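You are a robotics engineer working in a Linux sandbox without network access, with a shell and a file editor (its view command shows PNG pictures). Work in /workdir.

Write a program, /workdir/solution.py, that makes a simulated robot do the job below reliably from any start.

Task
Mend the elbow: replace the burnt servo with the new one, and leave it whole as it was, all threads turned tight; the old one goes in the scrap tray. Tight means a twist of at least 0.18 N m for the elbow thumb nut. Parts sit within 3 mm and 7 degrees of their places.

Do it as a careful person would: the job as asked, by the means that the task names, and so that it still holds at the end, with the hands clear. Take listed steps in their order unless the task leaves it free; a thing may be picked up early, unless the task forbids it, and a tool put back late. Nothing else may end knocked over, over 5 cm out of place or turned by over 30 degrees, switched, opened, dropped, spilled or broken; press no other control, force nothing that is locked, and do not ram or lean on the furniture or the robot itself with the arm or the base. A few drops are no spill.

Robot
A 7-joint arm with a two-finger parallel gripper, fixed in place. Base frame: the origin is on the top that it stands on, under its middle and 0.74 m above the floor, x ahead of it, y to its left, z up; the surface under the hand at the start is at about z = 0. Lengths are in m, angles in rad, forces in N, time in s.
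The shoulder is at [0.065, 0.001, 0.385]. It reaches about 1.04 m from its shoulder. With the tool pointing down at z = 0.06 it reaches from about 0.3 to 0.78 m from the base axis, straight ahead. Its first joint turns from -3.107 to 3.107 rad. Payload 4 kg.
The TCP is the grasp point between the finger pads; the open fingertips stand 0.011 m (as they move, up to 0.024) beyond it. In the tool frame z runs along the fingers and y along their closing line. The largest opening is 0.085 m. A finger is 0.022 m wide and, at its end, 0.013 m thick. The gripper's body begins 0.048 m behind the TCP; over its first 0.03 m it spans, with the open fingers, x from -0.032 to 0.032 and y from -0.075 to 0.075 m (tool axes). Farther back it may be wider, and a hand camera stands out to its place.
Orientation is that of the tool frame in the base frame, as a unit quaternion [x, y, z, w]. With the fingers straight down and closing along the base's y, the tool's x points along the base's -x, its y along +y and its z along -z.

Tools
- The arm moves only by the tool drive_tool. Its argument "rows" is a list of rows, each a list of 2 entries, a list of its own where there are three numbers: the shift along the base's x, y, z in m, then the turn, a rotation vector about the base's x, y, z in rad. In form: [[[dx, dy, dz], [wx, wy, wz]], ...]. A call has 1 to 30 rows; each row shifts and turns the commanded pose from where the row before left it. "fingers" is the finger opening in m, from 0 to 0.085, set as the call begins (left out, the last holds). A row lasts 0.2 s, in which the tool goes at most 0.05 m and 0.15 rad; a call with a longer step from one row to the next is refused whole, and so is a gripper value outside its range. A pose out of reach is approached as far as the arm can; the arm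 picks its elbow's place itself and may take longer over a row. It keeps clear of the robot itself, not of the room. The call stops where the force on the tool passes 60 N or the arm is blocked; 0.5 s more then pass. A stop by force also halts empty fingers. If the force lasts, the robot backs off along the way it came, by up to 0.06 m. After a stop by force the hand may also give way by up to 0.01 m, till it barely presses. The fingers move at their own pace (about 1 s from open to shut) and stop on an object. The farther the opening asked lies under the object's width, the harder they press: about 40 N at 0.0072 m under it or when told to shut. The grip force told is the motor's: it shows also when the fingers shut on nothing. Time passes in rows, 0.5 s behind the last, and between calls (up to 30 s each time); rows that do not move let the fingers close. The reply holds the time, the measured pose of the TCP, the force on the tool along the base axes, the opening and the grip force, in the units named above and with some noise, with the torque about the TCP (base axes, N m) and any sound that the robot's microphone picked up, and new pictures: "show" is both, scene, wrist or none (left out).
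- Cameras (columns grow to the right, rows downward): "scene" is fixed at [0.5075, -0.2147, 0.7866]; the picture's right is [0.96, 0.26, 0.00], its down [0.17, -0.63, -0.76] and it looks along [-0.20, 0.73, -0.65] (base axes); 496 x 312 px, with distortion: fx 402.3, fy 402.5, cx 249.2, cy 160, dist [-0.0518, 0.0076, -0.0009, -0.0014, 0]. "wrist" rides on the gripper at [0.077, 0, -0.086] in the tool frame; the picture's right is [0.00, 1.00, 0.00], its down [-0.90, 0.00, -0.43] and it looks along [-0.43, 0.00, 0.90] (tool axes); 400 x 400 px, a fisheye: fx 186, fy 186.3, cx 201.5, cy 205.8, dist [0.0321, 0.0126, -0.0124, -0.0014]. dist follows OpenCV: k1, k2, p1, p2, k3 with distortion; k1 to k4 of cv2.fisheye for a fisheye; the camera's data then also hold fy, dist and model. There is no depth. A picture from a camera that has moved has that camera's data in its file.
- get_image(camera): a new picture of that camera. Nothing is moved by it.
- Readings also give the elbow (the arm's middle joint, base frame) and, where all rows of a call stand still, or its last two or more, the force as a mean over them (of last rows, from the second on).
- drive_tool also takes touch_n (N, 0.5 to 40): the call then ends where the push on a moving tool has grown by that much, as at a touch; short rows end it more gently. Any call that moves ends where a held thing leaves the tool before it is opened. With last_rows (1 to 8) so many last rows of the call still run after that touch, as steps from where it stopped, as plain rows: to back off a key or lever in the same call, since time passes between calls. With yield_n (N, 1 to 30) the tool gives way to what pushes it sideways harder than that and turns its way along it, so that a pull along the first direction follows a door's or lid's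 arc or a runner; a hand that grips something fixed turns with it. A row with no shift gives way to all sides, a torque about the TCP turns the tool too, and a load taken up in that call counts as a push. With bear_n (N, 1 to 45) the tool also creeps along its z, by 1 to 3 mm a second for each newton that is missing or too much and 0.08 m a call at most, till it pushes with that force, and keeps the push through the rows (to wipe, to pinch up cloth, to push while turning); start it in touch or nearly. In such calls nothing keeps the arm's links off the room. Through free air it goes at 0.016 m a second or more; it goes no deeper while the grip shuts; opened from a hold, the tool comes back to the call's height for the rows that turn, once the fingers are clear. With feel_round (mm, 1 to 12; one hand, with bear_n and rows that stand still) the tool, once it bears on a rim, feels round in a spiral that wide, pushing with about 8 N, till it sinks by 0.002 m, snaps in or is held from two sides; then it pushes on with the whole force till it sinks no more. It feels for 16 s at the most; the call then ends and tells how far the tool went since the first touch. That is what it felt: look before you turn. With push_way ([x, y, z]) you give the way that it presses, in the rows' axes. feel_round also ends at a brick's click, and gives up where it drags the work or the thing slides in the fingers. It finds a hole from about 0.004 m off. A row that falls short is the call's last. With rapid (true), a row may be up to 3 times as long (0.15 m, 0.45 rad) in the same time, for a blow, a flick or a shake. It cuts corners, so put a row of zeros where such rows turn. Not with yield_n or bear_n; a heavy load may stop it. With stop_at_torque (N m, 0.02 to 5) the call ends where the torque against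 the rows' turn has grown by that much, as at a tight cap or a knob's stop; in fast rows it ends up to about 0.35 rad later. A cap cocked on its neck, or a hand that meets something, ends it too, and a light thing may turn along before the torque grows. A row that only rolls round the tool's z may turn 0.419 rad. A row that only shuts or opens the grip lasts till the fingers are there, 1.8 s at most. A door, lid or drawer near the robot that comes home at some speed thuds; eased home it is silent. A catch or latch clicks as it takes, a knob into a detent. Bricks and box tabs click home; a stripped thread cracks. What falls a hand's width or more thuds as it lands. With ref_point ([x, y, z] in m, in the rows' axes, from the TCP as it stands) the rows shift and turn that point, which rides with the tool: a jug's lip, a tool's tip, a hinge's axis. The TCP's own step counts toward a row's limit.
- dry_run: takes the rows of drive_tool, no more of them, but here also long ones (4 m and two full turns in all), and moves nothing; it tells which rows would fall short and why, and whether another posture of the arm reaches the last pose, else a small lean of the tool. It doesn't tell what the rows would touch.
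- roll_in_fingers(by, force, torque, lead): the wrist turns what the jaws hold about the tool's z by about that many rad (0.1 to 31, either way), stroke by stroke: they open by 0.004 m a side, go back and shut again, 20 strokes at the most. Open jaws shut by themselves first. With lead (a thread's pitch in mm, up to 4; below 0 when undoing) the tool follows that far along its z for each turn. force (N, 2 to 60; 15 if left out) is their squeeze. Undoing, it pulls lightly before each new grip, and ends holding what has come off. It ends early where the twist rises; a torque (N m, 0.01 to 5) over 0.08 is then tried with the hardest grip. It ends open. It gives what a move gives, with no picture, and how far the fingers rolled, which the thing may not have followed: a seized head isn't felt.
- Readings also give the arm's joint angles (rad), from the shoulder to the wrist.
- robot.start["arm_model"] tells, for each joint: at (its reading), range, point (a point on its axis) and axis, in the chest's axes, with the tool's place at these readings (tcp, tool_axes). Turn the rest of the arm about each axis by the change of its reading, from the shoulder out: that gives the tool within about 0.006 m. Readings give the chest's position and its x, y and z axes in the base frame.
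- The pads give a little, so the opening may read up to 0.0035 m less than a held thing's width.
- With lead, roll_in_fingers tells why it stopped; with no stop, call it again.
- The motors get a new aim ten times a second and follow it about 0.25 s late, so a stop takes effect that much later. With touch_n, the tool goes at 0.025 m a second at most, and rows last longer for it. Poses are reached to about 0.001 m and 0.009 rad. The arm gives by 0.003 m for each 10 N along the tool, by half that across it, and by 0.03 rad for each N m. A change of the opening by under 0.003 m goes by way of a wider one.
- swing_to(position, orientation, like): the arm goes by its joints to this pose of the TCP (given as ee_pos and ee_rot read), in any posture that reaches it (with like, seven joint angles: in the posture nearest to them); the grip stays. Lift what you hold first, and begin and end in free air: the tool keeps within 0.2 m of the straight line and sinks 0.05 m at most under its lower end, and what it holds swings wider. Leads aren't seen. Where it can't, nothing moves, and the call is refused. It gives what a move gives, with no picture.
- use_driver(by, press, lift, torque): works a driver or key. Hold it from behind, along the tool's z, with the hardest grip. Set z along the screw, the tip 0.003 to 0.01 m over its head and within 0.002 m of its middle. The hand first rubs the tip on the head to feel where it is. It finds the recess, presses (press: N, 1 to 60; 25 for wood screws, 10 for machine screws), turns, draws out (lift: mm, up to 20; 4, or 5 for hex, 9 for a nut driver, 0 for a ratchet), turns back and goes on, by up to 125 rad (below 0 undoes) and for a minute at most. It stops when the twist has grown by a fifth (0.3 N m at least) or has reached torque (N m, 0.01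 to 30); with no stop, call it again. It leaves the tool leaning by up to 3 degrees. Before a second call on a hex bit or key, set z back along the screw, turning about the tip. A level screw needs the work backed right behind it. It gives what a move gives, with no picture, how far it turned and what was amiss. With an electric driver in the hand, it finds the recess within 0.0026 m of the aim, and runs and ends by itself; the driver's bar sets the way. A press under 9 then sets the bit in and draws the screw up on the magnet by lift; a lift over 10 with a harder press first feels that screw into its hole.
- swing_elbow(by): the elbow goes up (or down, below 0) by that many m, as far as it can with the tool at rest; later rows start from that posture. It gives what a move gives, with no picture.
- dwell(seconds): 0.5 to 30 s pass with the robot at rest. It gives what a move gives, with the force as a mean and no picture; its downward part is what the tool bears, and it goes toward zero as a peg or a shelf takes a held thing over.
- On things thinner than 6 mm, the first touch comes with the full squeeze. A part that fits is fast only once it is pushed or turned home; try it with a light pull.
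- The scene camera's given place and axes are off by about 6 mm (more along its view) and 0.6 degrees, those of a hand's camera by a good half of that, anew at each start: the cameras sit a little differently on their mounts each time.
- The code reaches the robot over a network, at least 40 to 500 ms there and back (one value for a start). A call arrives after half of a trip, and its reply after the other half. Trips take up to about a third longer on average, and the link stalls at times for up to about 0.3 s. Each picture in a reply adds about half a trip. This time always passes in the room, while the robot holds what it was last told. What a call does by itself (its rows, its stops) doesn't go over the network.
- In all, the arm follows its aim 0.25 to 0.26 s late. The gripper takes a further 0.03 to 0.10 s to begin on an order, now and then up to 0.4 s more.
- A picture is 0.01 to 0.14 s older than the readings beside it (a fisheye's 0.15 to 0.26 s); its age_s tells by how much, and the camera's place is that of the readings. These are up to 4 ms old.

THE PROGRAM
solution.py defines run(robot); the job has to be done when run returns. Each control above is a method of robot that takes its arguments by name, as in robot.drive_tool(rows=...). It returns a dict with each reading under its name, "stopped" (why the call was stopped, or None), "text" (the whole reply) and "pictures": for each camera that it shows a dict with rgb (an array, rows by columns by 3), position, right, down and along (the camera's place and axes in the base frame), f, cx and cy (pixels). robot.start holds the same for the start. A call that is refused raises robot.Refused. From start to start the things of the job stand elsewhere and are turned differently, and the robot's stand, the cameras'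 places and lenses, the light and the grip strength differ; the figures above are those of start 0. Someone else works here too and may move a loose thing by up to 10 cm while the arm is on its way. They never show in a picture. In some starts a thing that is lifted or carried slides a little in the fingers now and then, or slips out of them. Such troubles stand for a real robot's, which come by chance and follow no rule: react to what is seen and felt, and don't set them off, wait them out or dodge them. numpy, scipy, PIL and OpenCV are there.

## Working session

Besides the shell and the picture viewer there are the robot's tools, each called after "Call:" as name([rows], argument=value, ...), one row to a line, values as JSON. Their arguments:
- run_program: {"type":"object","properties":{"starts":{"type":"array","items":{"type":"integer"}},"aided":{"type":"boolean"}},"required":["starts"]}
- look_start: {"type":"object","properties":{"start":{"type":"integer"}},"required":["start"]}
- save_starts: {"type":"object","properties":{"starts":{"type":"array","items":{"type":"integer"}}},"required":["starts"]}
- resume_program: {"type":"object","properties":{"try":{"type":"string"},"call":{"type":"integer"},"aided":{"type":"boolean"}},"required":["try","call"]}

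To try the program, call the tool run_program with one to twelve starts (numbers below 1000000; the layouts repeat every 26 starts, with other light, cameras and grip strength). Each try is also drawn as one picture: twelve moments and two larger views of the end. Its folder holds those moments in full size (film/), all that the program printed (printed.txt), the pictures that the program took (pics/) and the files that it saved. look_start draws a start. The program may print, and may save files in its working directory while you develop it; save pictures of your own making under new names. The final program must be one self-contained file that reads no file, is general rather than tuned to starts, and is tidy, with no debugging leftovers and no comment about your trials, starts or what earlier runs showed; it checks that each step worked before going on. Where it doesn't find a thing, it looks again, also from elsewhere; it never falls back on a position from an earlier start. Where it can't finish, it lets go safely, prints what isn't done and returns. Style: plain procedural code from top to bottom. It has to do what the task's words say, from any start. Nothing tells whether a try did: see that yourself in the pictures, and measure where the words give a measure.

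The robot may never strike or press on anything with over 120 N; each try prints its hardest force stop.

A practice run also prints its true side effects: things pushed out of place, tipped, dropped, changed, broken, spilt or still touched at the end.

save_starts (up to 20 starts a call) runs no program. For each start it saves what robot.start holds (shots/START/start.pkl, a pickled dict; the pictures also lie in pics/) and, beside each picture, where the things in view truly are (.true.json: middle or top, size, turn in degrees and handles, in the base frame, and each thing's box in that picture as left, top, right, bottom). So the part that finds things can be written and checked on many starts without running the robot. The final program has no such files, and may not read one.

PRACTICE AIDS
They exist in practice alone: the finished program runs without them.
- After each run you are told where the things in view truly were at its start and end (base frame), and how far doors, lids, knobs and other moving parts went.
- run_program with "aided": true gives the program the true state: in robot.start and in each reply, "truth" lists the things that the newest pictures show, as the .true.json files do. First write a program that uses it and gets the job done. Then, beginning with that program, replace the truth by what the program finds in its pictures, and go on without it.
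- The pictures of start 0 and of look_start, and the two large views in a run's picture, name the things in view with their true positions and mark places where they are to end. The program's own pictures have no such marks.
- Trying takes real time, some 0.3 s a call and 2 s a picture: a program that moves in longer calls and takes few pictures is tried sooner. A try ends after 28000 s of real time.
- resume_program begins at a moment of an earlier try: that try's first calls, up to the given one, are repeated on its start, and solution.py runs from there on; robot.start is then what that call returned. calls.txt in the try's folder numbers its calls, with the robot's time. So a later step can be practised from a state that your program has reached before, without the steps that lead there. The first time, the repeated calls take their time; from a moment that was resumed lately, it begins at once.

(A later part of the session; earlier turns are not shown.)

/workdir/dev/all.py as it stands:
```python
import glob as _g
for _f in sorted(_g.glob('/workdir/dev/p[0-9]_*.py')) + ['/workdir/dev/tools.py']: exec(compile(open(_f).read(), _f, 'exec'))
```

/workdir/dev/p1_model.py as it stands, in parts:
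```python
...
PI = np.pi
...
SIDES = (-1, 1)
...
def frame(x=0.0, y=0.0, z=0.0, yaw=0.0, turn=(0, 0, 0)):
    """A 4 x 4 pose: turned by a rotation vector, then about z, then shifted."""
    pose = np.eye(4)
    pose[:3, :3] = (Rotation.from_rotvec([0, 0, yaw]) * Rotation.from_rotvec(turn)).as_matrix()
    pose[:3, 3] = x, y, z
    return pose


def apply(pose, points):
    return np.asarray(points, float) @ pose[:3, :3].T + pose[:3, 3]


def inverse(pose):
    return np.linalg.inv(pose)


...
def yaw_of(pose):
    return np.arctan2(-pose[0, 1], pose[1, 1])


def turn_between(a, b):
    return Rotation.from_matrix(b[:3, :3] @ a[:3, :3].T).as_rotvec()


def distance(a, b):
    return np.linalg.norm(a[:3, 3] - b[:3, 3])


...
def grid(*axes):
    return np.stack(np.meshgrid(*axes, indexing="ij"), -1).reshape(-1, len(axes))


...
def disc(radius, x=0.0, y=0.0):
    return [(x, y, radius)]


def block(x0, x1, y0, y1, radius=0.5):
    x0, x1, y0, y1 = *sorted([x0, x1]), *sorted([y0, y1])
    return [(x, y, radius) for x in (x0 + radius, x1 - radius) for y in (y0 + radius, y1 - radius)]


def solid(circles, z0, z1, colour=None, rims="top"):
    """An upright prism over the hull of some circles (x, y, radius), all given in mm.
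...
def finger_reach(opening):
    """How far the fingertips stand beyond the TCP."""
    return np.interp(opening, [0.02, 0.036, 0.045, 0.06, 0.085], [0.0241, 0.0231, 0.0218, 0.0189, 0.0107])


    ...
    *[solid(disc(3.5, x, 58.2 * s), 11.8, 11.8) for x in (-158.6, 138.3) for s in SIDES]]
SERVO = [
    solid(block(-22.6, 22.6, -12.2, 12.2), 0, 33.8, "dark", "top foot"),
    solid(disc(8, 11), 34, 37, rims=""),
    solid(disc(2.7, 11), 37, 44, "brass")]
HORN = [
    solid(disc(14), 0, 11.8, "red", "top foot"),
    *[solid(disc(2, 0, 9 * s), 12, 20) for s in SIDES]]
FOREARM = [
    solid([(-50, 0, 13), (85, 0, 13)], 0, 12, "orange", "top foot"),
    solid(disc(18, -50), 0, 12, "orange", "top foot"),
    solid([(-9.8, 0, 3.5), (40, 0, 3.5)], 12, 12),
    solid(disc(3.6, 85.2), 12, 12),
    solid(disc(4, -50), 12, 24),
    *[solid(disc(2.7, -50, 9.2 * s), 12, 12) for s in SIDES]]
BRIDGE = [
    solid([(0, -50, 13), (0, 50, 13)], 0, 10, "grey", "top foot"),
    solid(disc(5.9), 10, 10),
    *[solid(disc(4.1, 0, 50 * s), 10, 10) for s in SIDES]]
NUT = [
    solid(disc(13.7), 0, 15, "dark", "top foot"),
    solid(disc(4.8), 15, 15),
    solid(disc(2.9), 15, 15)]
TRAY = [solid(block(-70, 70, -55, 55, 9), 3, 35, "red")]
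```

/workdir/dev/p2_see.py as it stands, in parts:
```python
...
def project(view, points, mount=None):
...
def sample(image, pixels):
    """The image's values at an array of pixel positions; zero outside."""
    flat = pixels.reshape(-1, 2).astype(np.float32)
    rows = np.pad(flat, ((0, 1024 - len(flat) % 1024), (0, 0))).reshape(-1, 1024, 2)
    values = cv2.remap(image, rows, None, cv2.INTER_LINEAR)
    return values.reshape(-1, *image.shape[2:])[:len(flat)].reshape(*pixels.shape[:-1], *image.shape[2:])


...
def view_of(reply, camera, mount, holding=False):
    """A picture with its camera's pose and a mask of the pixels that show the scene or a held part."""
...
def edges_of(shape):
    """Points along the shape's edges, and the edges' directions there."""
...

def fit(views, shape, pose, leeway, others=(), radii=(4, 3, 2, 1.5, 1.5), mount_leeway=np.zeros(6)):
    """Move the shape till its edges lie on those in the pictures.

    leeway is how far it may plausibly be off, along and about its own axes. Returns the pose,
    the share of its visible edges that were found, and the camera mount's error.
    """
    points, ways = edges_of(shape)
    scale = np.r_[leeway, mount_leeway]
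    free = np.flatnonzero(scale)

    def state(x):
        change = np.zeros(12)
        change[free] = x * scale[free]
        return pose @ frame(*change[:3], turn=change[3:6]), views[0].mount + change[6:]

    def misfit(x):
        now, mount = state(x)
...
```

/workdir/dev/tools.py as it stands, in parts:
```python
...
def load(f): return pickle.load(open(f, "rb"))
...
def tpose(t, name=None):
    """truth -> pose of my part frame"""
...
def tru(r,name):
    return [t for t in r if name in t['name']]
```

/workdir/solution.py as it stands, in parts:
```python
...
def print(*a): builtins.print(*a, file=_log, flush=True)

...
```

View /workdir/pics/t.png

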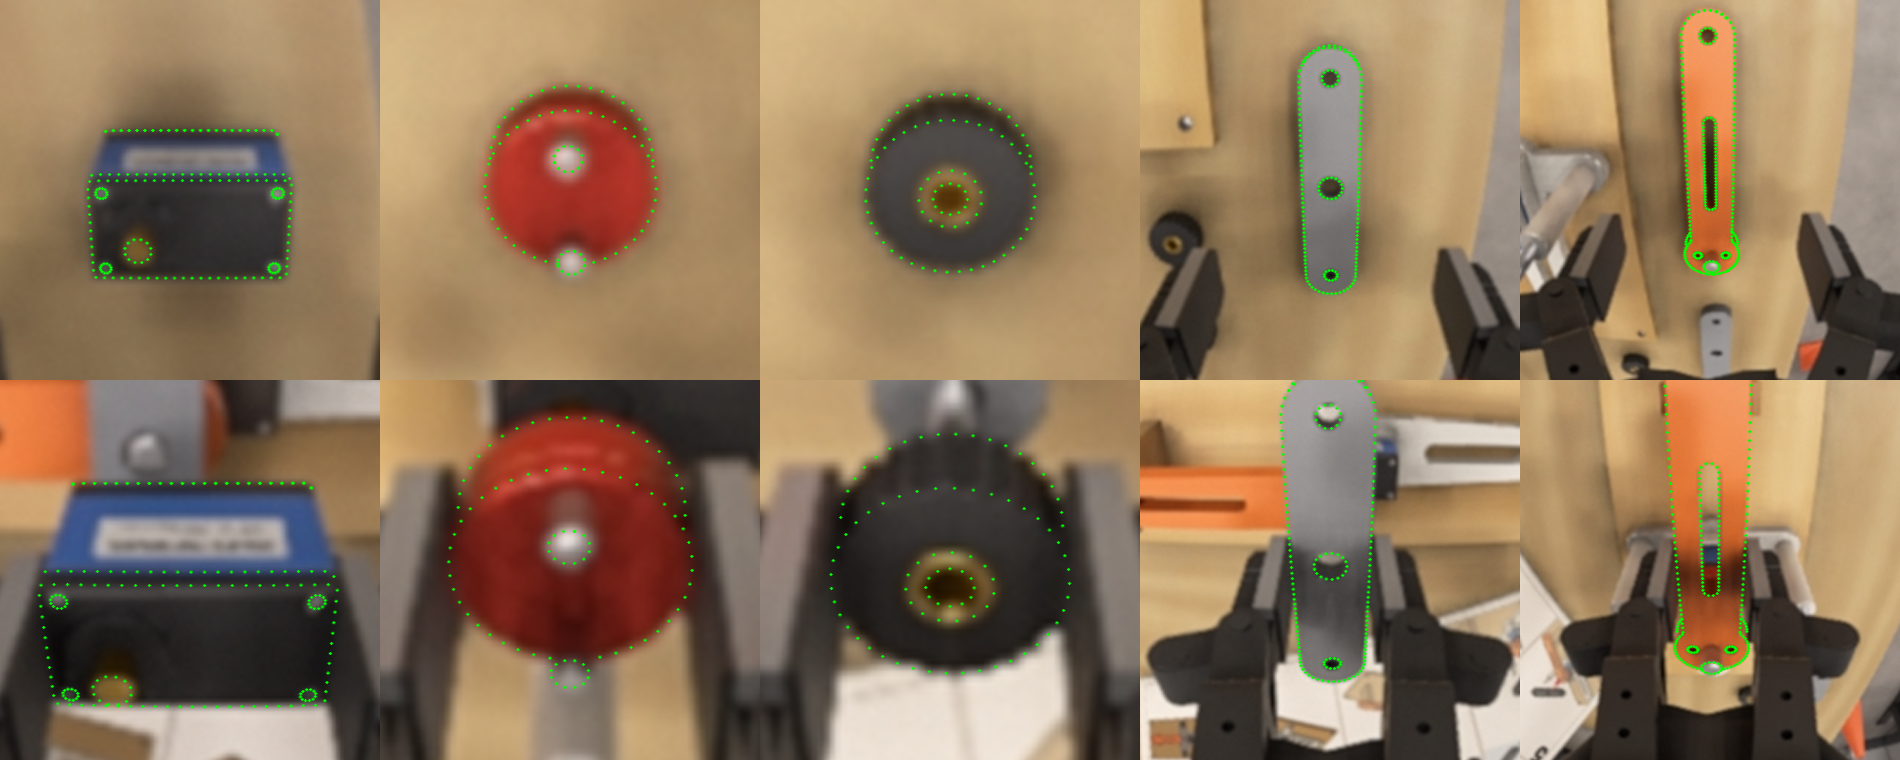

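```bash
cd /workdir && python3 - <<'E'
s=open('/workdir/dev/p1_model.py').read()
a=s.index('SERVO = ['); b=s.index('TRAY = ')
s=s[:a]+'''SERVO = [
    solid(block(-22.4, 22.4, -12.2, 12.2, 1), 1, 34.4, "dark", "top foot"),
    solid(block(-22.4, 22.4, -12.2, 12.2, 1), 30.8, 30.8),
    solid(disc(8, 11), 34.4, 37, rims=""),
    solid(disc(2.8, 11), 37, 44),
    *[solid(disc(1.3, 19.3 * s, 9.4 * t), 34.9, 34.9) for s in SIDES for t in SIDES]]
HORN = [
    solid(disc(13.8), 1, 12, "red", "top foot"),
    *[solid(disc(2.2, 0, 9 * s), 12, 19.6) for s in SIDES]]
FOREARM = [
    solid([(-50, 0, 13), (85, 0, 13)], 0.6, 12, "orange", "top foot"),
    solid(disc(17.8, -50), 0.6, 12, "orange", "top foot"),
    solid([(-10.2, 0, 3.3), (40.2, 0, 3.3)], 12, 12),
    solid(disc(3.9, 85.3), 12, 12),
    solid(disc(4.7, -50), 12, 23),
    *[solid(disc(2.5, -50, 9.1 * s), 12, 12) for s in SIDES]]
BRIDGE = [
    solid([(0, -50, 12.9), (0, 50, 12.9)], 0, 10, "grey", "top foot"),
    solid(disc(5.5), 10, 10),
    *[solid(disc(3.5, 0, 50 * s), 10, 10) for s in SIDES]]
NUT = [
    solid(disc(13.5), 3.8, 15, "dark", "top foot"),
    solid(disc(8), 0, 3.8, rims=""),
    solid(disc(5), 15, 15),
    solid(disc(2.7), 15, 15)]
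'''+s[b:]
open('/workdir/dev/p1_model.py','w').write(s)
s=open('/workdir/dev/p2_see.py').read()
s=s.replace('''def fit(views, shape, pose, leeway, others=(), radii=(4, 3, 2, 1.5, 1.5), mount_leeway=np.zeros(6)):
    """Move the shape till its edges lie on those in the pictures.

    leeway is how far it may plausibly be off, along and about its own axes. Returns the pose,
    the share of its visible edges that were found, and the camera mount's error.
    """
    points, ways = edges_of(shape)
    scale = np.r_[leeway, mount_leeway]
''','''def fit(views, shape, pose, leeway, axes=None, others=(), radii=(4, 3, 2, 1.5, 1.5)):
    """Move the shape till its edges lie on those in the pictures.

    leeway is how far it may plausibly be off along and about the axes (its own, if none are given);
    six more figures let the camera's mount vary too. Returns the pose, the share of its visible
    edges that were found, and the mount's error.
    """
    points, ways = edges_of(shape)
    axes = pose if axes is None else axes
    scale = np.pad(leeway, (0, 12 - len(leeway)))
''').replace('''        return pose @ frame(*change[:3], turn=change[3:6]), views[0].mount + change[6:]''','''        return axes @ frame(*change[:3], turn=change[3:6]) @ inverse(axes) @ pose, views[0].mount + change[6:]''')
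open('/workdir/dev/p2_see.py','w').write(s)
E
cat > /tmp/a.py <<'E'
exec(open('dev/all.py').read())
M=load('dev/mounts.pkl')
NM={'new':('new servo',SERVO,.042,0),'burnt':('burnt',SERVO,.042,0),'horn':('horn',HORN,.026,0),'forearm':('forearm',FOREARM,.025,0),'bridge':('bridge',BRIDGE,.026,0),'nut':('nut',NUT,.0265,0)}
np.random.seed(0)
for d in M:
    m,E=M[d]
    for f in sorted(glob.glob(d+'/*.pkl')):
        tag=os.path.basename(f)[4:-4].split('_')
        if tag[0]=='held' and tag[2] in('up','above','low') and ('012' in d or tag[2]=='above'):
            n,S,h,_=NM[tag[1]]
            r=load(f); v=view_of(r,'wrist',m,True)
            c=[t for t in tru(r['truth'],n)]
            if not c: print(f,'none'); continue
            t=min(c,key=lambda g:distance(tpose(g),v.tool)); g=tpose(t)
            if distance(g,v.tool)>.07: continue
            t0=time.time()
            yaw=round(yaw_of(inverse(v.tool@frame(turn=(0,PI,0)))@g)/(PI/2))*PI/2
            T0=v.tool@frame(0,0,h,turn=(0,PI,0))@frame(yaw=yaw)
            A=v.tool@frame(z=.012)
            res=[fit([v],S,v.tool@frame(x,0,z)@inverse(v.tool)@T0,[.003,.0007,.003,.01,.04,.1 if S is HORN else .02],A) for x in (-.006,0,.006) for z in (-.009,-.003,.003,.009)]
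            res.sort(key=lambda x:-x[1]); T,sh,_=res[0]
            sec=[x[1] for x in res if distance(x[0],T)>.002]
            rel=lambda T: (inverse(v.tool)@T)[:3,3]*1000
            print(d[9:],'_'.join(tag[1:]),'%.2f %.2f'%(sh,sec[0] if sec else 0),np.round(rel(g)-[0,0,h*1000],1),np.round(rel(T)-rel(g),1),np.round(np.degrees(v.tool[:3,:3].T@turn_between(T0,T)),1),t['tilt'])
E
python3 /tmp/a.py | sed 's/  */ /g; s/\[ /[/g'| awk '{printf "%-85s%s", $0, (NR%2?" | ":"\n")}'
```

```text
start0 nut_up 0.74 0.67 [-0.3 -0.3 0.6] [-0.8 -0.1 -0. ] [0. -0.2 0. ] 0              | start0 nut_low 0.71 0.37 [-0.2 0.3 -8. ] [0.2 -1. -1. ] [-0. 0.3 0. ] 0              
start0 nut_up 0.73 0.63 [0.7 -0.2 0.1] [-0.7 -0.2 -0.6] [-0. -0.2 -0. ] 0             | start0 nut_low 0.84 0.72 [1. 0.3 0.2] [-0.6 -0.8 -0.2] [0. -0.6 0. ] 1               
start0 bridge_up 0.85 0.55 [0.4 0.1 -0.5] [0.2 -0.7 -0.8] [0. 0.3 0.2] 2              | start0 bridge_low 0.82 0.51 [0.5 -0.1 -1. ] [0.8 0.8 -0.2] [0. 0.4 0.3] 2            
start0 forearm_up 0.85 0.64 [2.3 0.1 3.3] [0.3 0.1 -1.4] [0. -2.9 0.2] 3              | start0 forearm_low 0.91 0.75 [1.7 0. 3.2] [0.7 0.3 -1.3] [-0. -3.1 0.2] 3            
start0 horn_up 0.82 0.63 [1.2 -0.2 -0. ] [0.1 -0.4 -0.1] [0.1 -0.4 -1.4] 0            | start0 horn_low 0.86 0.66 [1.1 0.2 -0.4] [0.3 -0.8 0.1] [0. -0.4 0.8] 0              
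start0 burnt_up 0.78 0.67 [-0.3 0.3 -0.9] [-0.9 -1.2 1.3] [0.1 -0.1 -0. ] 0           | start0 burnt_low 0.80 0.67 [-7.1 -0.5 -1.3] [7.6 0.8 1.3] [0.1 -0. 0.2] 18           
start14 nut_up 0.76 0.74 [-0.4 -0.4 1.7] [-0.3 0.6 1.5] [0. 0. 0.] 1                  | start14 nut_low 0.80 0.80 [-0. 0.4 1.8] [0.4 0.7 0.9] [-0. -0. 0.] 1                 
start14 nut_up 0.75 0.74 [-0.2 0.2 2.8] [0.1 0.5 0.7] [0. 0.5 0. ] 1                  | start15 nut_up 0.78 0.63 [0.7 -0.6 0.4] [-1.2 0.2 1.6] [0.1 0.4 0.1] 0               
start15 nut_low 0.82 0.78 [1. -0.4 0.4] [2.2 0.7 -1.8] [0. 0.4 0.1] 1                 | start15 nut_up 0.87 0.66 [0.1 -0.5 1. ] [0.4 -0. -0.3] [0. 0.8 -0. ] 0               
start15 nut_low 0.76 0.72 [-0.1 -0.1 1.5] [1.6 0.2 -0.6] [-0. 0.1 0. ] 1              | start15 bridge_up 0.82 0.60 [-0.8 -0.3 0.2] [1.1 0.1 0.6] [0. -0.5 -0.4] 0           
start15 bridge_low 0.78 0.47 [-0.4 -0.3 0.5] [0.7 1.1 -0.6] [-0. 0. -0.2] 0           | start15 forearm_up 0.86 0.73 [0.2 0.7 0.2] [0.3 0.3 -0. ] [0. 0.2 -0.2] 0            
start15 forearm_low 0.90 0.70 [0. 0.3 0.5] [0.3 0.7 0.2] [0. -0.2 -0.1] 0             | start15 horn_up 0.90 0.85 [0.9 0.4 0.9] [0.4 -0.3 0.7] [0. -0.5 -0.6] 0              
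start15 horn_low 0.86 0.83 [0.4 -0.4 0.8] [2. 0.4 -0.6] [-0.1 -0.3 0.3] 0             | start15 burnt_up 0.80 0.70 [-0.9 -0.3 -0.7] [-0.2 0.3 1.8] [-0. -0.4 -0.3] 0         
start15 burnt_low 0.83 0.68 [-3.6 -0.2 -1. ] [2.9 0.9 0.9] [0.1 -0.5 -0.1] 7          | start15 new_up 0.76 0.58 [0.6 0.5 -0.9] [0.3 -0.9 0.8] [-0. -0.5 0. ] 0              
start15 new_above 0.82 0.58 [1. 0.1 -1. ] [-0.4 -0.2 2. ] [0. -0. -0.1] 0             | start15 horn_up 0.85 0.77 [0.2 0.4 -0.4] [0.6 -0.6 1. ] [-0. -0.6 -0.5] 0            
start15 horn_above 0.77 0.53 [0.1 0.2 -0.1] [2.3 -0.3 -0.7] [-0.1 0.2 0.8] 0          | start15 forearm_up 0.90 0.78 [0. -0. -0.3] [0.8 1.3 0.2] [0. 0.1 -0.1] 0             
start15 forearm_above 0.85 0.76 [0.6 0.6 0.2] [0. 0.3 -0.2] [0.1 0.1 -0.2] 0          | start2 nut_up 0.73 0.71 [-0.6 0.2 2.9] [0.5 0.1 -0.7] [-0. 1. 0.] 0                  
start2 nut_low 0.83 0.74 [-0.1 0.6 3.1] [0.7 -1.1 -1.2] [0. 0.1 0. ] 0                | start2 nut_up 0.79 0.71 [-0. -0. -0.2] [-1.3 0.1 0.6] [-0. 0.2 -0. ] 1               
start2 nut_low 0.81 0.50 [-0.3 0.4 -0.5] [1.2 -0.8 -0.5] [0. -0.1 0. ] 1              | start2 bridge_up 0.88 0.51 [-0.9 -0.6 -0.6] [-0. -0.3 -0. ] [0.1 0.1 0.2] 0          
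start2 bridge_low 0.87 0.51 [-0.3 0.2 -0.5] [0.5 -0.3 -0.3] [0. 0.1 0.5] 0            | start2 forearm_up 0.83 0.70 [2.3 0. -0.3] [0.7 0. 0.2] [-0.1 -0. 0.8] 0              
start2 forearm_low 0.86 0.70 [1.5 0.4 -0. ] [1.3 -0.3 -0.1] [-0. -0.3 0.8] 0          | start2 horn_up 0.86 0.84 [-0.4 -0.2 1.1] [-0.9 -0.5 1.2] [0. -0.7 2.3] 0             
start5 nut_up 0.86 0.84 [-1.1 0.2 1.9] [0.1 -0.7 1.2] [0.1 0.8 0.1] 0                 | start5 nut_low 0.83 0.73 [-0.6 0.1 2.4] [0.5 0.5 -1. ] [-0. 0.4 0. ] 1               
start5 nut_up 0.76 0.72 [0.1 -0. 0.8] [0.9 -0.4 -0.3] [-0. 0.8 0. ] 0                 | start5 bridge_up 0.80 0.59 [-0.2 0.2 0.3] [0.4 0.6 -0.6] [0. 0.1 -0.8] 0             
start5 bridge_low 0.87 0.55 [0.1 -0.1 0.6] [-0.8 0.4 -1.1] [-0. -0.1 -0.7] 0          | start5 forearm_up 0.83 0.66 [0.3 -0.2 -0.4] [-0.5 0.7 -0.7] [-0. -0. -0.4] 0         
start5 forearm_low 0.92 0.72 [0.3 -0.1 0. ] [-0.8 0.2 -0.9] [0. -0.1 -0.4] 0          | start5 horn_up 0.82 0.76 [0.1 0. 0.1] [-0.4 0.3 1. ] [-0. -0.6 -1.4] 0               
start5 horn_low 0.87 0.67 [0.7 0.3 -0.5] [-1.1 0.2 1.4] [-0.1 -0.7 -0.2] 0            | start5 burnt_up 0.83 0.72 [-0.1 -0.1 0.6] [-0.5 0.6 0.7] [-0. -0.3 -0.7] 0           
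start5 burnt_low 0.90 0.60 [-8.5 0.1 -1.9] [8.4 0. 1.3] [0.1 -0.6 -0.4] 24            | start5 new_up 0.83 0.65 [-0.9 -0.3 -0.8] [-0.8 0.8 0.9] [0.1 -0.2 -0.3] 0            
start5 new_above 0.79 0.62 [-0.7 -0.3 -0.6] [-0.6 0.5 0.5] [0.1 0.1 -0.3] 0           | start5 horn_up 0.82 0.79 [0.9 -0.1 -0.2] [-1.3 0.9 1.7] [-0.1 -0.9 -1.4] 0           
start5 horn_above 0.79 0.69 [0.4 -0.2 -0.2] [1.6 0.7 -0.9] [-0.1 0.1 0.7] 0           | start5 forearm_up 0.86 0.65 [0.6 0.3 0.5] [-0.5 0.1 -1. ] [0. -0. -0.6] 0            
start5 forearm_above 0.82 0.75 [0.6 0.4 0.4] [-0.8 0.1 -0.5] [0. 0. -0.5] 0           | start5 bridge_up 0.83 0.60 [-0.1 -0.1 1.6] [0.2 0.4 -0.8] [-0. 0.1 -0.5] 0           
start5 bridge_above 0.74 0.56 [-0.3 -0.1 2.1] [0.9 0.7 -0.4] [-0. -0.1 -0.7] 0        | start5 nut_up 0.76 0.66 [0.1 -0.1 -0. ] [-0.9 0.8 0.4] [-0. -0.7 -0. ] 0             
start5 nut_above 0.73 0.64 [0.2 -0.1 -0.7] [0.4 0.8 -0.2] [-0. 0.1 0. ] 0             | start5 nut_up 0.83 0.74 [-0.7 0. 0.5] [0.6 0.4 0.4] [-0. -0.3 0. ] 1                 
start5 nut_above 0.81 0.78 [-0.3 0.5 0.7] [0.5 0. -0.2] [0. -0.3 0. ] 1               | start11 new_above 0.65 0.58 [-0.1 0.4 -0.1] [-0.1 0.6 0. ] [-0.1 -0.3 0.2] 0         
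start11 new_above 0.66 0.47 [0.3 -0.5 0.8] [-1. 1.3 2. ] [-0. 0.8 -0.1] 0             | start13 new_above 0.74 0.71 [-0.2 0.7 0.2] [0.3 -1.8 -0.3] [-0.2 -0.1 -0.1] 0        
start13 new_above 0.72 0.69 [-0.6 0.3 -0.5] [0.8 -1.3 0.1] [-0.1 0. -0.2] 0           | start16 new_above 0.70 0.62 [-0.5 -0.1 0.4] [-0.1 1.2 0.1] [0. -0.3 0. ] 0           
start16 new_above 0.72 0.61 [-0.9 0. -0.2] [0.8 0.9 -0.2] [0.1 0.1 -0.3] 0            | start18 new_above 0.64 0.58 [0.5 0.5 2.3] [-2.7 0.3 1.4] [-0.1 2.5 -0.3] 0           
start18 new_above 0.66 0.60 [0.7 -0.1 -0.3] [-0.6 0.8 -1.8] [-0. -0.5 0.1] 0          | start21 new_above 0.62 0.57 [1. 0.1 0.4] [-1.3 -0.1 3.3] [0.1 1.6 0.1] 0             
start21 new_above 0.63 0.57 [0.7 0. 0. ] [0.3 -0.2 1.5] [0.1 0. -0. ] 0               | start24 new_above 0.71 0.60 [-1. 0.1 0.2] [-0.6 -1.1 1.4] [-0.2 -0. 0.2] 0           
start24 new_above 0.67 0.58 [-0.6 0. -0.4] [-1.4 0.9 2.6] [-0.1 -0. 0.1] 0            | start26 new_above 0.79 0.66 [-0.5 -0.1 1.4] [-0.7 0.5 1.9] [0. -0.4 0.4] 0           
start26 new_above 0.66 0.64 [-1.2 -0.1 0.9] [-3.5 0.6 3.9] [-0.1 -3.1 0.1] 0          | start8 new_above 0.83 0.64 [-2.1 -0.6 2. ] [0.2 1. 0.4] [0.1 0. 0.3] 0               
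start8 new_above 0.63 0.62 [-0.2 -0.1 0.8] [-5.1 0.9 5.2] [-0.1 -2.8 -0.3] 0          | 
```

```bash
cd /workdir && cat > /tmp/a.py <<'E'
exec(open('dev/all.py').read())
M=load('dev/mounts.pkl')
NM={'new':('new servo',SERVO),'burnt':('burnt',SERVO),'horn':('horn',HORN),'forearm':('forearm',FOREARM),'bridge':('bridge',BRIDGE),'nut':('nut',NUT)}
for d in M:
    m,E=M[d]; rows={'held':[],'table':[]}; pads=[]
    for f in sorted(glob.glob(d+'/*.pkl')):
        tag=os.path.basename(f)[4:-4].split('_'); r=load(f)
        held=tag[0]=='held'
        v=view_of(r,'wrist',m,held)
        if tag[0] in('near','put','far','cal'):
            # pad centre: symmetric profile across the tips
            w=r['gripper_width']; ys=np.arange(-.012,.012,.0001); off=[]
            for s in SIDES:
                P=apply(v.tool,grid([.0108],s*(w/2+.0035+ys),finger_reach(w)-np.array([.008,.012,.016,.02])))
                pr=sample(v.rgb,project(v,P)).mean(1).reshape(len(ys),4).mean(1); off.append(np.abs(np.gradient(pr)))
            c=np.correlate(off[0],off[1],'full'); pads.append((np.argmax(c)-len(ys)+1)*.05)
        if tag[0] in('held','near','put') and tag[1] in NM:
            n,S=NM[tag[1]]; c=[t for t in tru(r['truth'],n) if t['tilt']<2]
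            if not c: continue
            g=min([tpose(t) for t in c],key=lambda g:distance(g,v.tool))
            T,sh,_=fit([v],S,g,[.002,.002,0,0,0,.03])
            if sh>.55:
                e=(T-g)[:3,3]*1000; rows['held' if held else 'table'].append(np.r_[e[:2],(v.tool[:3,:3].T@e)[:2]])
    print(d[5:],'pads %.2f'%-np.median(pads),end=' ')
    for k,a in rows.items():
        if len(a)>1: a=np.array(a); print(k,len(a),'base',np.round(a.mean(0)[:2],1),'sd %.2f'%np.hypot(*a.std(0)[:2]),'tool',np.round(a.mean(0)[2:],1),'sd %.2f'%np.hypot(*a.std(0)[2:]),end=' | ')
    g=tpose([t for f in sorted(glob.glob(d+'/00[1-6]*.pkl')) for t in tru(load(f)['truth'],'bridge')][0])
    print('elbow',np.round((E-g)[:2,3]*1000,1))
E
python3 /tmp/a.py
```

```text
012_start0 pads 0.15 held 14 base [0.5 0.8] sd 0.57 tool [-0.4 -0.4] sd 0.95 | table 7 base [0.8 0.4] sd 0.44 tool [0.5 0. ] sd 0.88 | elbow [1.  0.2]
012_start14 pads 0.38 held 5 base [0.  0.8] sd 0.51 tool [0.6 0.6] sd 0.37 | elbow [ 1.  -0.1]
012_start15 pads 0.30 held 32 base [ 0.1 -0.9] sd 0.58 tool [0.7 0.1] sd 0.80 | table 11 base [ 0.3 -0.9] sd 0.46 tool [0.8 0.1] sd 0.72 | elbow [ 0.5 -0.5]
012_start17 pads 0.30 elbow [ 0.6 -0.2]
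012_start2 pads -0.40 held 14 base [0.7 0.1] sd 0.45 tool [ 0.  -0.3] sd 0.76 | table 4 base [0.5 0. ] sd 0.44 tool [ 0.4 -0.3] sd 0.43 | elbow [ 0.7 -0.1]
012_start5 pads 0.65 held 41 base [-0.8  0.3] sd 0.61 tool [-0.   0.4] sd 0.96 | table 12 base [-0.6  0.1] sd 0.65 tool [0.1 0.3] sd 0.83 | elbow [-0.5  0.1]
013_start11 pads -0.35 held 8 base [0.5 0.6] sd 0.44 tool [0.5 0.1] sd 0.74 | table 4 base [0.8 0.7] sd 0.38 tool [ 1.  -0.2] sd 0.38 | elbow [0.5 0.2]
013_start13 pads 0.30 held 8 base [0.6 0.3] sd 0.60 tool [ 0.6 -0.1] sd 0.64 | table 4 base [ 0.8 -0. ] sd 0.27 tool [0.5 0.5] sd 0.27 | elbow [ 1.4 -0.3]
013_start16 pads -0.30 held 8 base [0.6 0.9] sd 0.41 tool [0.8 0.1] sd 0.83 | table 5 base [1.  0.9] sd 0.31 tool [ 1.3 -0.1] sd 0.31 | elbow [0.5 0.5]
013_start18 pads -0.80 held 6 base [-1.2  0.1] sd 0.47 tool [-0.6 -1. ] sd 0.47 | table 5 base [-0.9  0.6] sd 0.31 tool [-0.1 -1.1] sd 0.32 | elbow [-0.7  0.8]
013_start21 pads 0.05 held 7 base [-0.7  0. ] sd 0.51 tool [-0.1  0.4] sd 0.75 | table 4 base [-0.8  0. ] sd 0.47 tool [-0.5  0.6] sd 0.47 | elbow [-0.4 -0.4]
013_start24 pads 0.10 held 8 base [-0. -1.] sd 0.64 tool [ 0.4 -0.2] sd 1.08 | table 4 base [-0.5 -1.2] sd 0.80 tool [ 0.8 -0. ] sd 1.30 | elbow [-0.1 -0.8]
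013_start26 pads -0.85 held 6 base [ 0.3 -1. ] sd 0.90 tool [ 1.  -0.5] sd 0.76 | table 4 base [ 0.4 -1.1] sd 0.25 tool [ 0.6 -1. ] sd 0.25 | elbow [ 0.9 -0.9]
013_start8 pads 0.75 held 8 base [-0.7  0.3] sd 0.47 tool [-0.3  0.5] sd 0.68 | table 4 base [-0.9 -0.1] sd 0.31 tool [-0.4  0.8] sd 0.31 | elbow [-1.6  0.5]
```

```bash
cd /workdir
cat > /tmp/a.py <<'E'
exec(open('dev/all.py').read())
for s in range(26):
    r=load(f'shots/{s}/start.pkl'); A=r['arm_model']
    if s==0: print(A)
    J=A['joints'] if 'joints' in A else None
    P=np.array([j['point'] for j in J])+r['chest position']
    tr=json.load(open(glob.glob(f'shots/{s}/pics/*scene*true.json')[0]))['things']
    E=tpose(tru(tr,'bridge')[0]); 
    def f(n):
        t=tru(tr,n)
        if not t: return None
        T=tpose(t[0]); return np.round((inverse(E)@T)[:2,3],2).tolist(), round(float(np.hypot(T[0,3]-.06,T[1,3])),3)
    print(s,np.round(P[1],3),'base',np.round(apply(inverse(E),[.06,0,0])[:2],2),'burnt',f('burnt')[1],'new',f('new servo'),'tray',f('scrap'),'q7 %.2f'%r['joint angles'][6],r['ee_pos'][2])
E
python3 /tmp/a.py
```

```text
{'at': [1.67709, 0.41399, -0.1967, 1.40604, 0.08116, 1.32942, 1.26467], 'range': [[-3.05433, 3.05433], [-2.19911, 2.19911], [-3.05433, 3.05433], [0.03491, 2.53073], [-3.05433, 3.05433], [-2.04204, 2.04204], [-3.05433, 3.05433]], 'point': [[0.06, 0.0, -0.1283], [0.0653, 0.0006, 0.0], [0.0627, 0.0854, 0.1926], [0.0476, 0.1677, 0.3858], [-0.0195, 0.3589, 0.3365], [-0.0506, 0.4569, 0.3112], [-0.0508, 0.4569, 0.1437]], 'axis': [[0.0, 0.0, 1.0], [-0.9944, -0.1061, 0.0], [0.0427, -0.4, -0.9155], [-0.9562, -0.2819, 0.0786], [0.2926, -0.9259, 0.2389], [-0.9535, -0.3014, -0.0001], [0.0, -0.0002, 1.0]], 'slides': [False, False, False, False, False, False, False], 'tcp': [-0.0508, 0.457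, 0.0017], 'tool_axes': [[-1.0, 0.0, 0.0], [0.0, 1.0, 0.0002], [0.0, 0.0002, -1.0]]}Traceback (most recent call last):
  File "/tmp/a.py", line 6, in <module>
    P=np.array([j['point'] for j in J])+r['chest position']
                                    ^
TypeError: 'NoneType' object is not iterable
```

```bash
cd /workdir && sed -i "s/    if s==0: print(A)//; s/P=np.array(\[j\['point'\] for j in J\])/P=np.array(A['point'])/; s/print(s,np.round(P\[1\],3),/print(s,np.round(P[1][2],3),np.round([np.linalg.norm(P[3]-P[1])+np.linalg.norm(P[5]-P[3]),np.linalg.norm(P[5]-r['ee_pos'])],3),/" /tmp/a.py && python3 /tmp/a.py
```

```text
0 0.385 [0.735 0.31 ] base [-0.43 -0.1 ] burnt 0.428 new ([-0.2, 0.04], 0.269) tray ([0.34, 0.1], 0.793) q7 1.26 0.3863
1 0.385 [0.735 0.31 ] base [-0.43  0.2 ] burnt 0.464 new ([-0.22, -0.06], 0.333) tray ([0.33, 0.07], 0.77) q7 2.25 0.3827
2 0.385 [0.735 0.309] base [-0.36  0.25] burnt 0.427 new ([-0.28, -0.0], 0.261) tray ([0.28, 0.0], 0.682) q7 2.46 0.3063
3 0.385 [0.735 0.309] base [-0.43  0.15] burnt 0.444 new ([-0.05, -0.12], 0.468) tray ([0.27, 0.01], 0.711) q7 2.46 0.392
4 0.385 [0.735 0.309] base [-0.38  0.15] burnt 0.398 new ([-0.19, -0.12], 0.331) tray ([0.26, -0.03], 0.661) q7 2.09 0.3037
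5 0.385 [0.735 0.31 ] base [-0.43  0.29] burnt 0.507 new ([-0.22, 0.05], 0.315) tray ([0.37, 0.06], 0.827) q7 -2.50 0.3905
6 0.385 [0.735 0.309] base [-0.41  0.15] burnt 0.425 new ([0.03, -0.13], 0.52) tray ([0.29, 0.1], 0.699) q7 2.51 0.3776
7 0.385 [0.735 0.31 ] base [-0.43  0.2 ] burnt 0.464 new ([-0.25, -0.04], 0.303) tray ([0.28, 0.05], 0.721) q7 2.41 0.3197
8 0.385 [0.735 0.31 ] base [-0.43  0.09] burnt 0.426 new ([-0.26, -0.15], 0.292) tray ([0.31, 0.01], 0.745) q7 -2.65 0.3815
9 0.385 [0.735 0.31 ] base [-0.43  0.2 ] burnt 0.464 new ([-0.21, 0.04], 0.269) tray ([0.32, 0.08], 0.753) q7 2.03 0.3227
10 0.385 [0.735 0.31 ] base [-0.43  0.29] burnt 0.507 new ([-0.23, 0.03], 0.326) tray ([0.36, 0.1], 0.805) q7 -1.71 0.3787
11 0.384 [0.735 0.309] base [-0.43 -0.1 ] burnt 0.428 new ([-0.13, 0.1], 0.358) tray ([0.38, 0.04], 0.819) q7 1.45 0.3501
12 0.385 [0.735 0.31 ] base [-0.43  0.2 ] burnt 0.464 new ([-0.26, -0.03], 0.29) tray ([0.32, 0.06], 0.759) q7 2.50 0.3919
13 0.385 [0.735 0.31 ] base [-0.43 -0.1 ] burnt 0.428 new ([-0.23, 0.15], 0.322) tray ([0.21, 0.17], 0.689) q7 1.58 0.3167
14 0.385 [0.735 0.309] base [ 0.72 -0.  ] burnt 0.731 new ([0.05, -0.12], 0.686) tray ([0.32, 0.11], 0.419) q7 -2.38 0.3413
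15 0.385 [0.735 0.31 ] base [-0.36  0.25] burnt 0.427 new ([-0.38, -0.01], 0.259) tray ([0.37, 0.1], 0.74) q7 -1.75 0.3005
16 0.385 [0.735 0.309] base [-0.43  0.  ] burnt 0.417 new ([-0.02, 0.15], 0.429) tray ([0.3, 0.05], 0.728) q7 1.76 0.3471
17 0.385 [0.735 0.309] base [-0.43  0.25] burnt 0.488 new ([-0.3, -0.09], 0.365) tray ([0.37, 0.12], 0.805) q7 2.41 0.3306
18 0.385 [0.735 0.309] base [ 0.72 -0.  ] burnt 0.731 new ([0.19, -0.02], 0.535) tray ([0.32, 0.08], 0.404) q7 2.31 0.3926
19 0.385 [0.735 0.31 ] base [-0.38  0.2 ] burnt 0.419 new ([-0.36, -0.1], 0.3) tray ([0.25, 0.03], 0.653) q7 -2.37 0.3939
20 0.385 [0.735 0.31 ] base [-0.41  0.15] burnt 0.425 new ([-0.24, -0.07], 0.276) tray ([0.38, 0.04], 0.801) q7 -2.46 0.3584
21 0.385 [0.735 0.31 ] base [-0.43 -0.1 ] burnt 0.428 new ([-0.22, 0.15], 0.32) tray ([0.29, 0.05], 0.73) q7 1.20 0.3073
22 0.385 [0.735 0.31 ] base [-0.41  0.15] burnt 0.425 new ([-0.19, -0.06], 0.304) tray ([0.3, 0.15], 0.707) q7 -2.69 0.3807
23 0.385 [0.735 0.309] base [-0.38  0.1 ] burnt 0.381 new ([-0.21, -0.09], 0.258) tray ([0.3, 0.11], 0.675) q7 2.25 0.2936
24 0.385 [0.735 0.309] base [-0.47  0.01] burnt 0.459 new ([-0.28, 0.13], 0.232) tray ([0.22, 0.08], 0.697) q7 -2.19 0.2911
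25 0.385 [0.735 0.31 ] base [-0.43 -0.1 ] burnt 0.428 new ([-0.21, 0.04], 0.257) tray ([0.28, 0.03], 0.723) q7 2.39 0.2972
```

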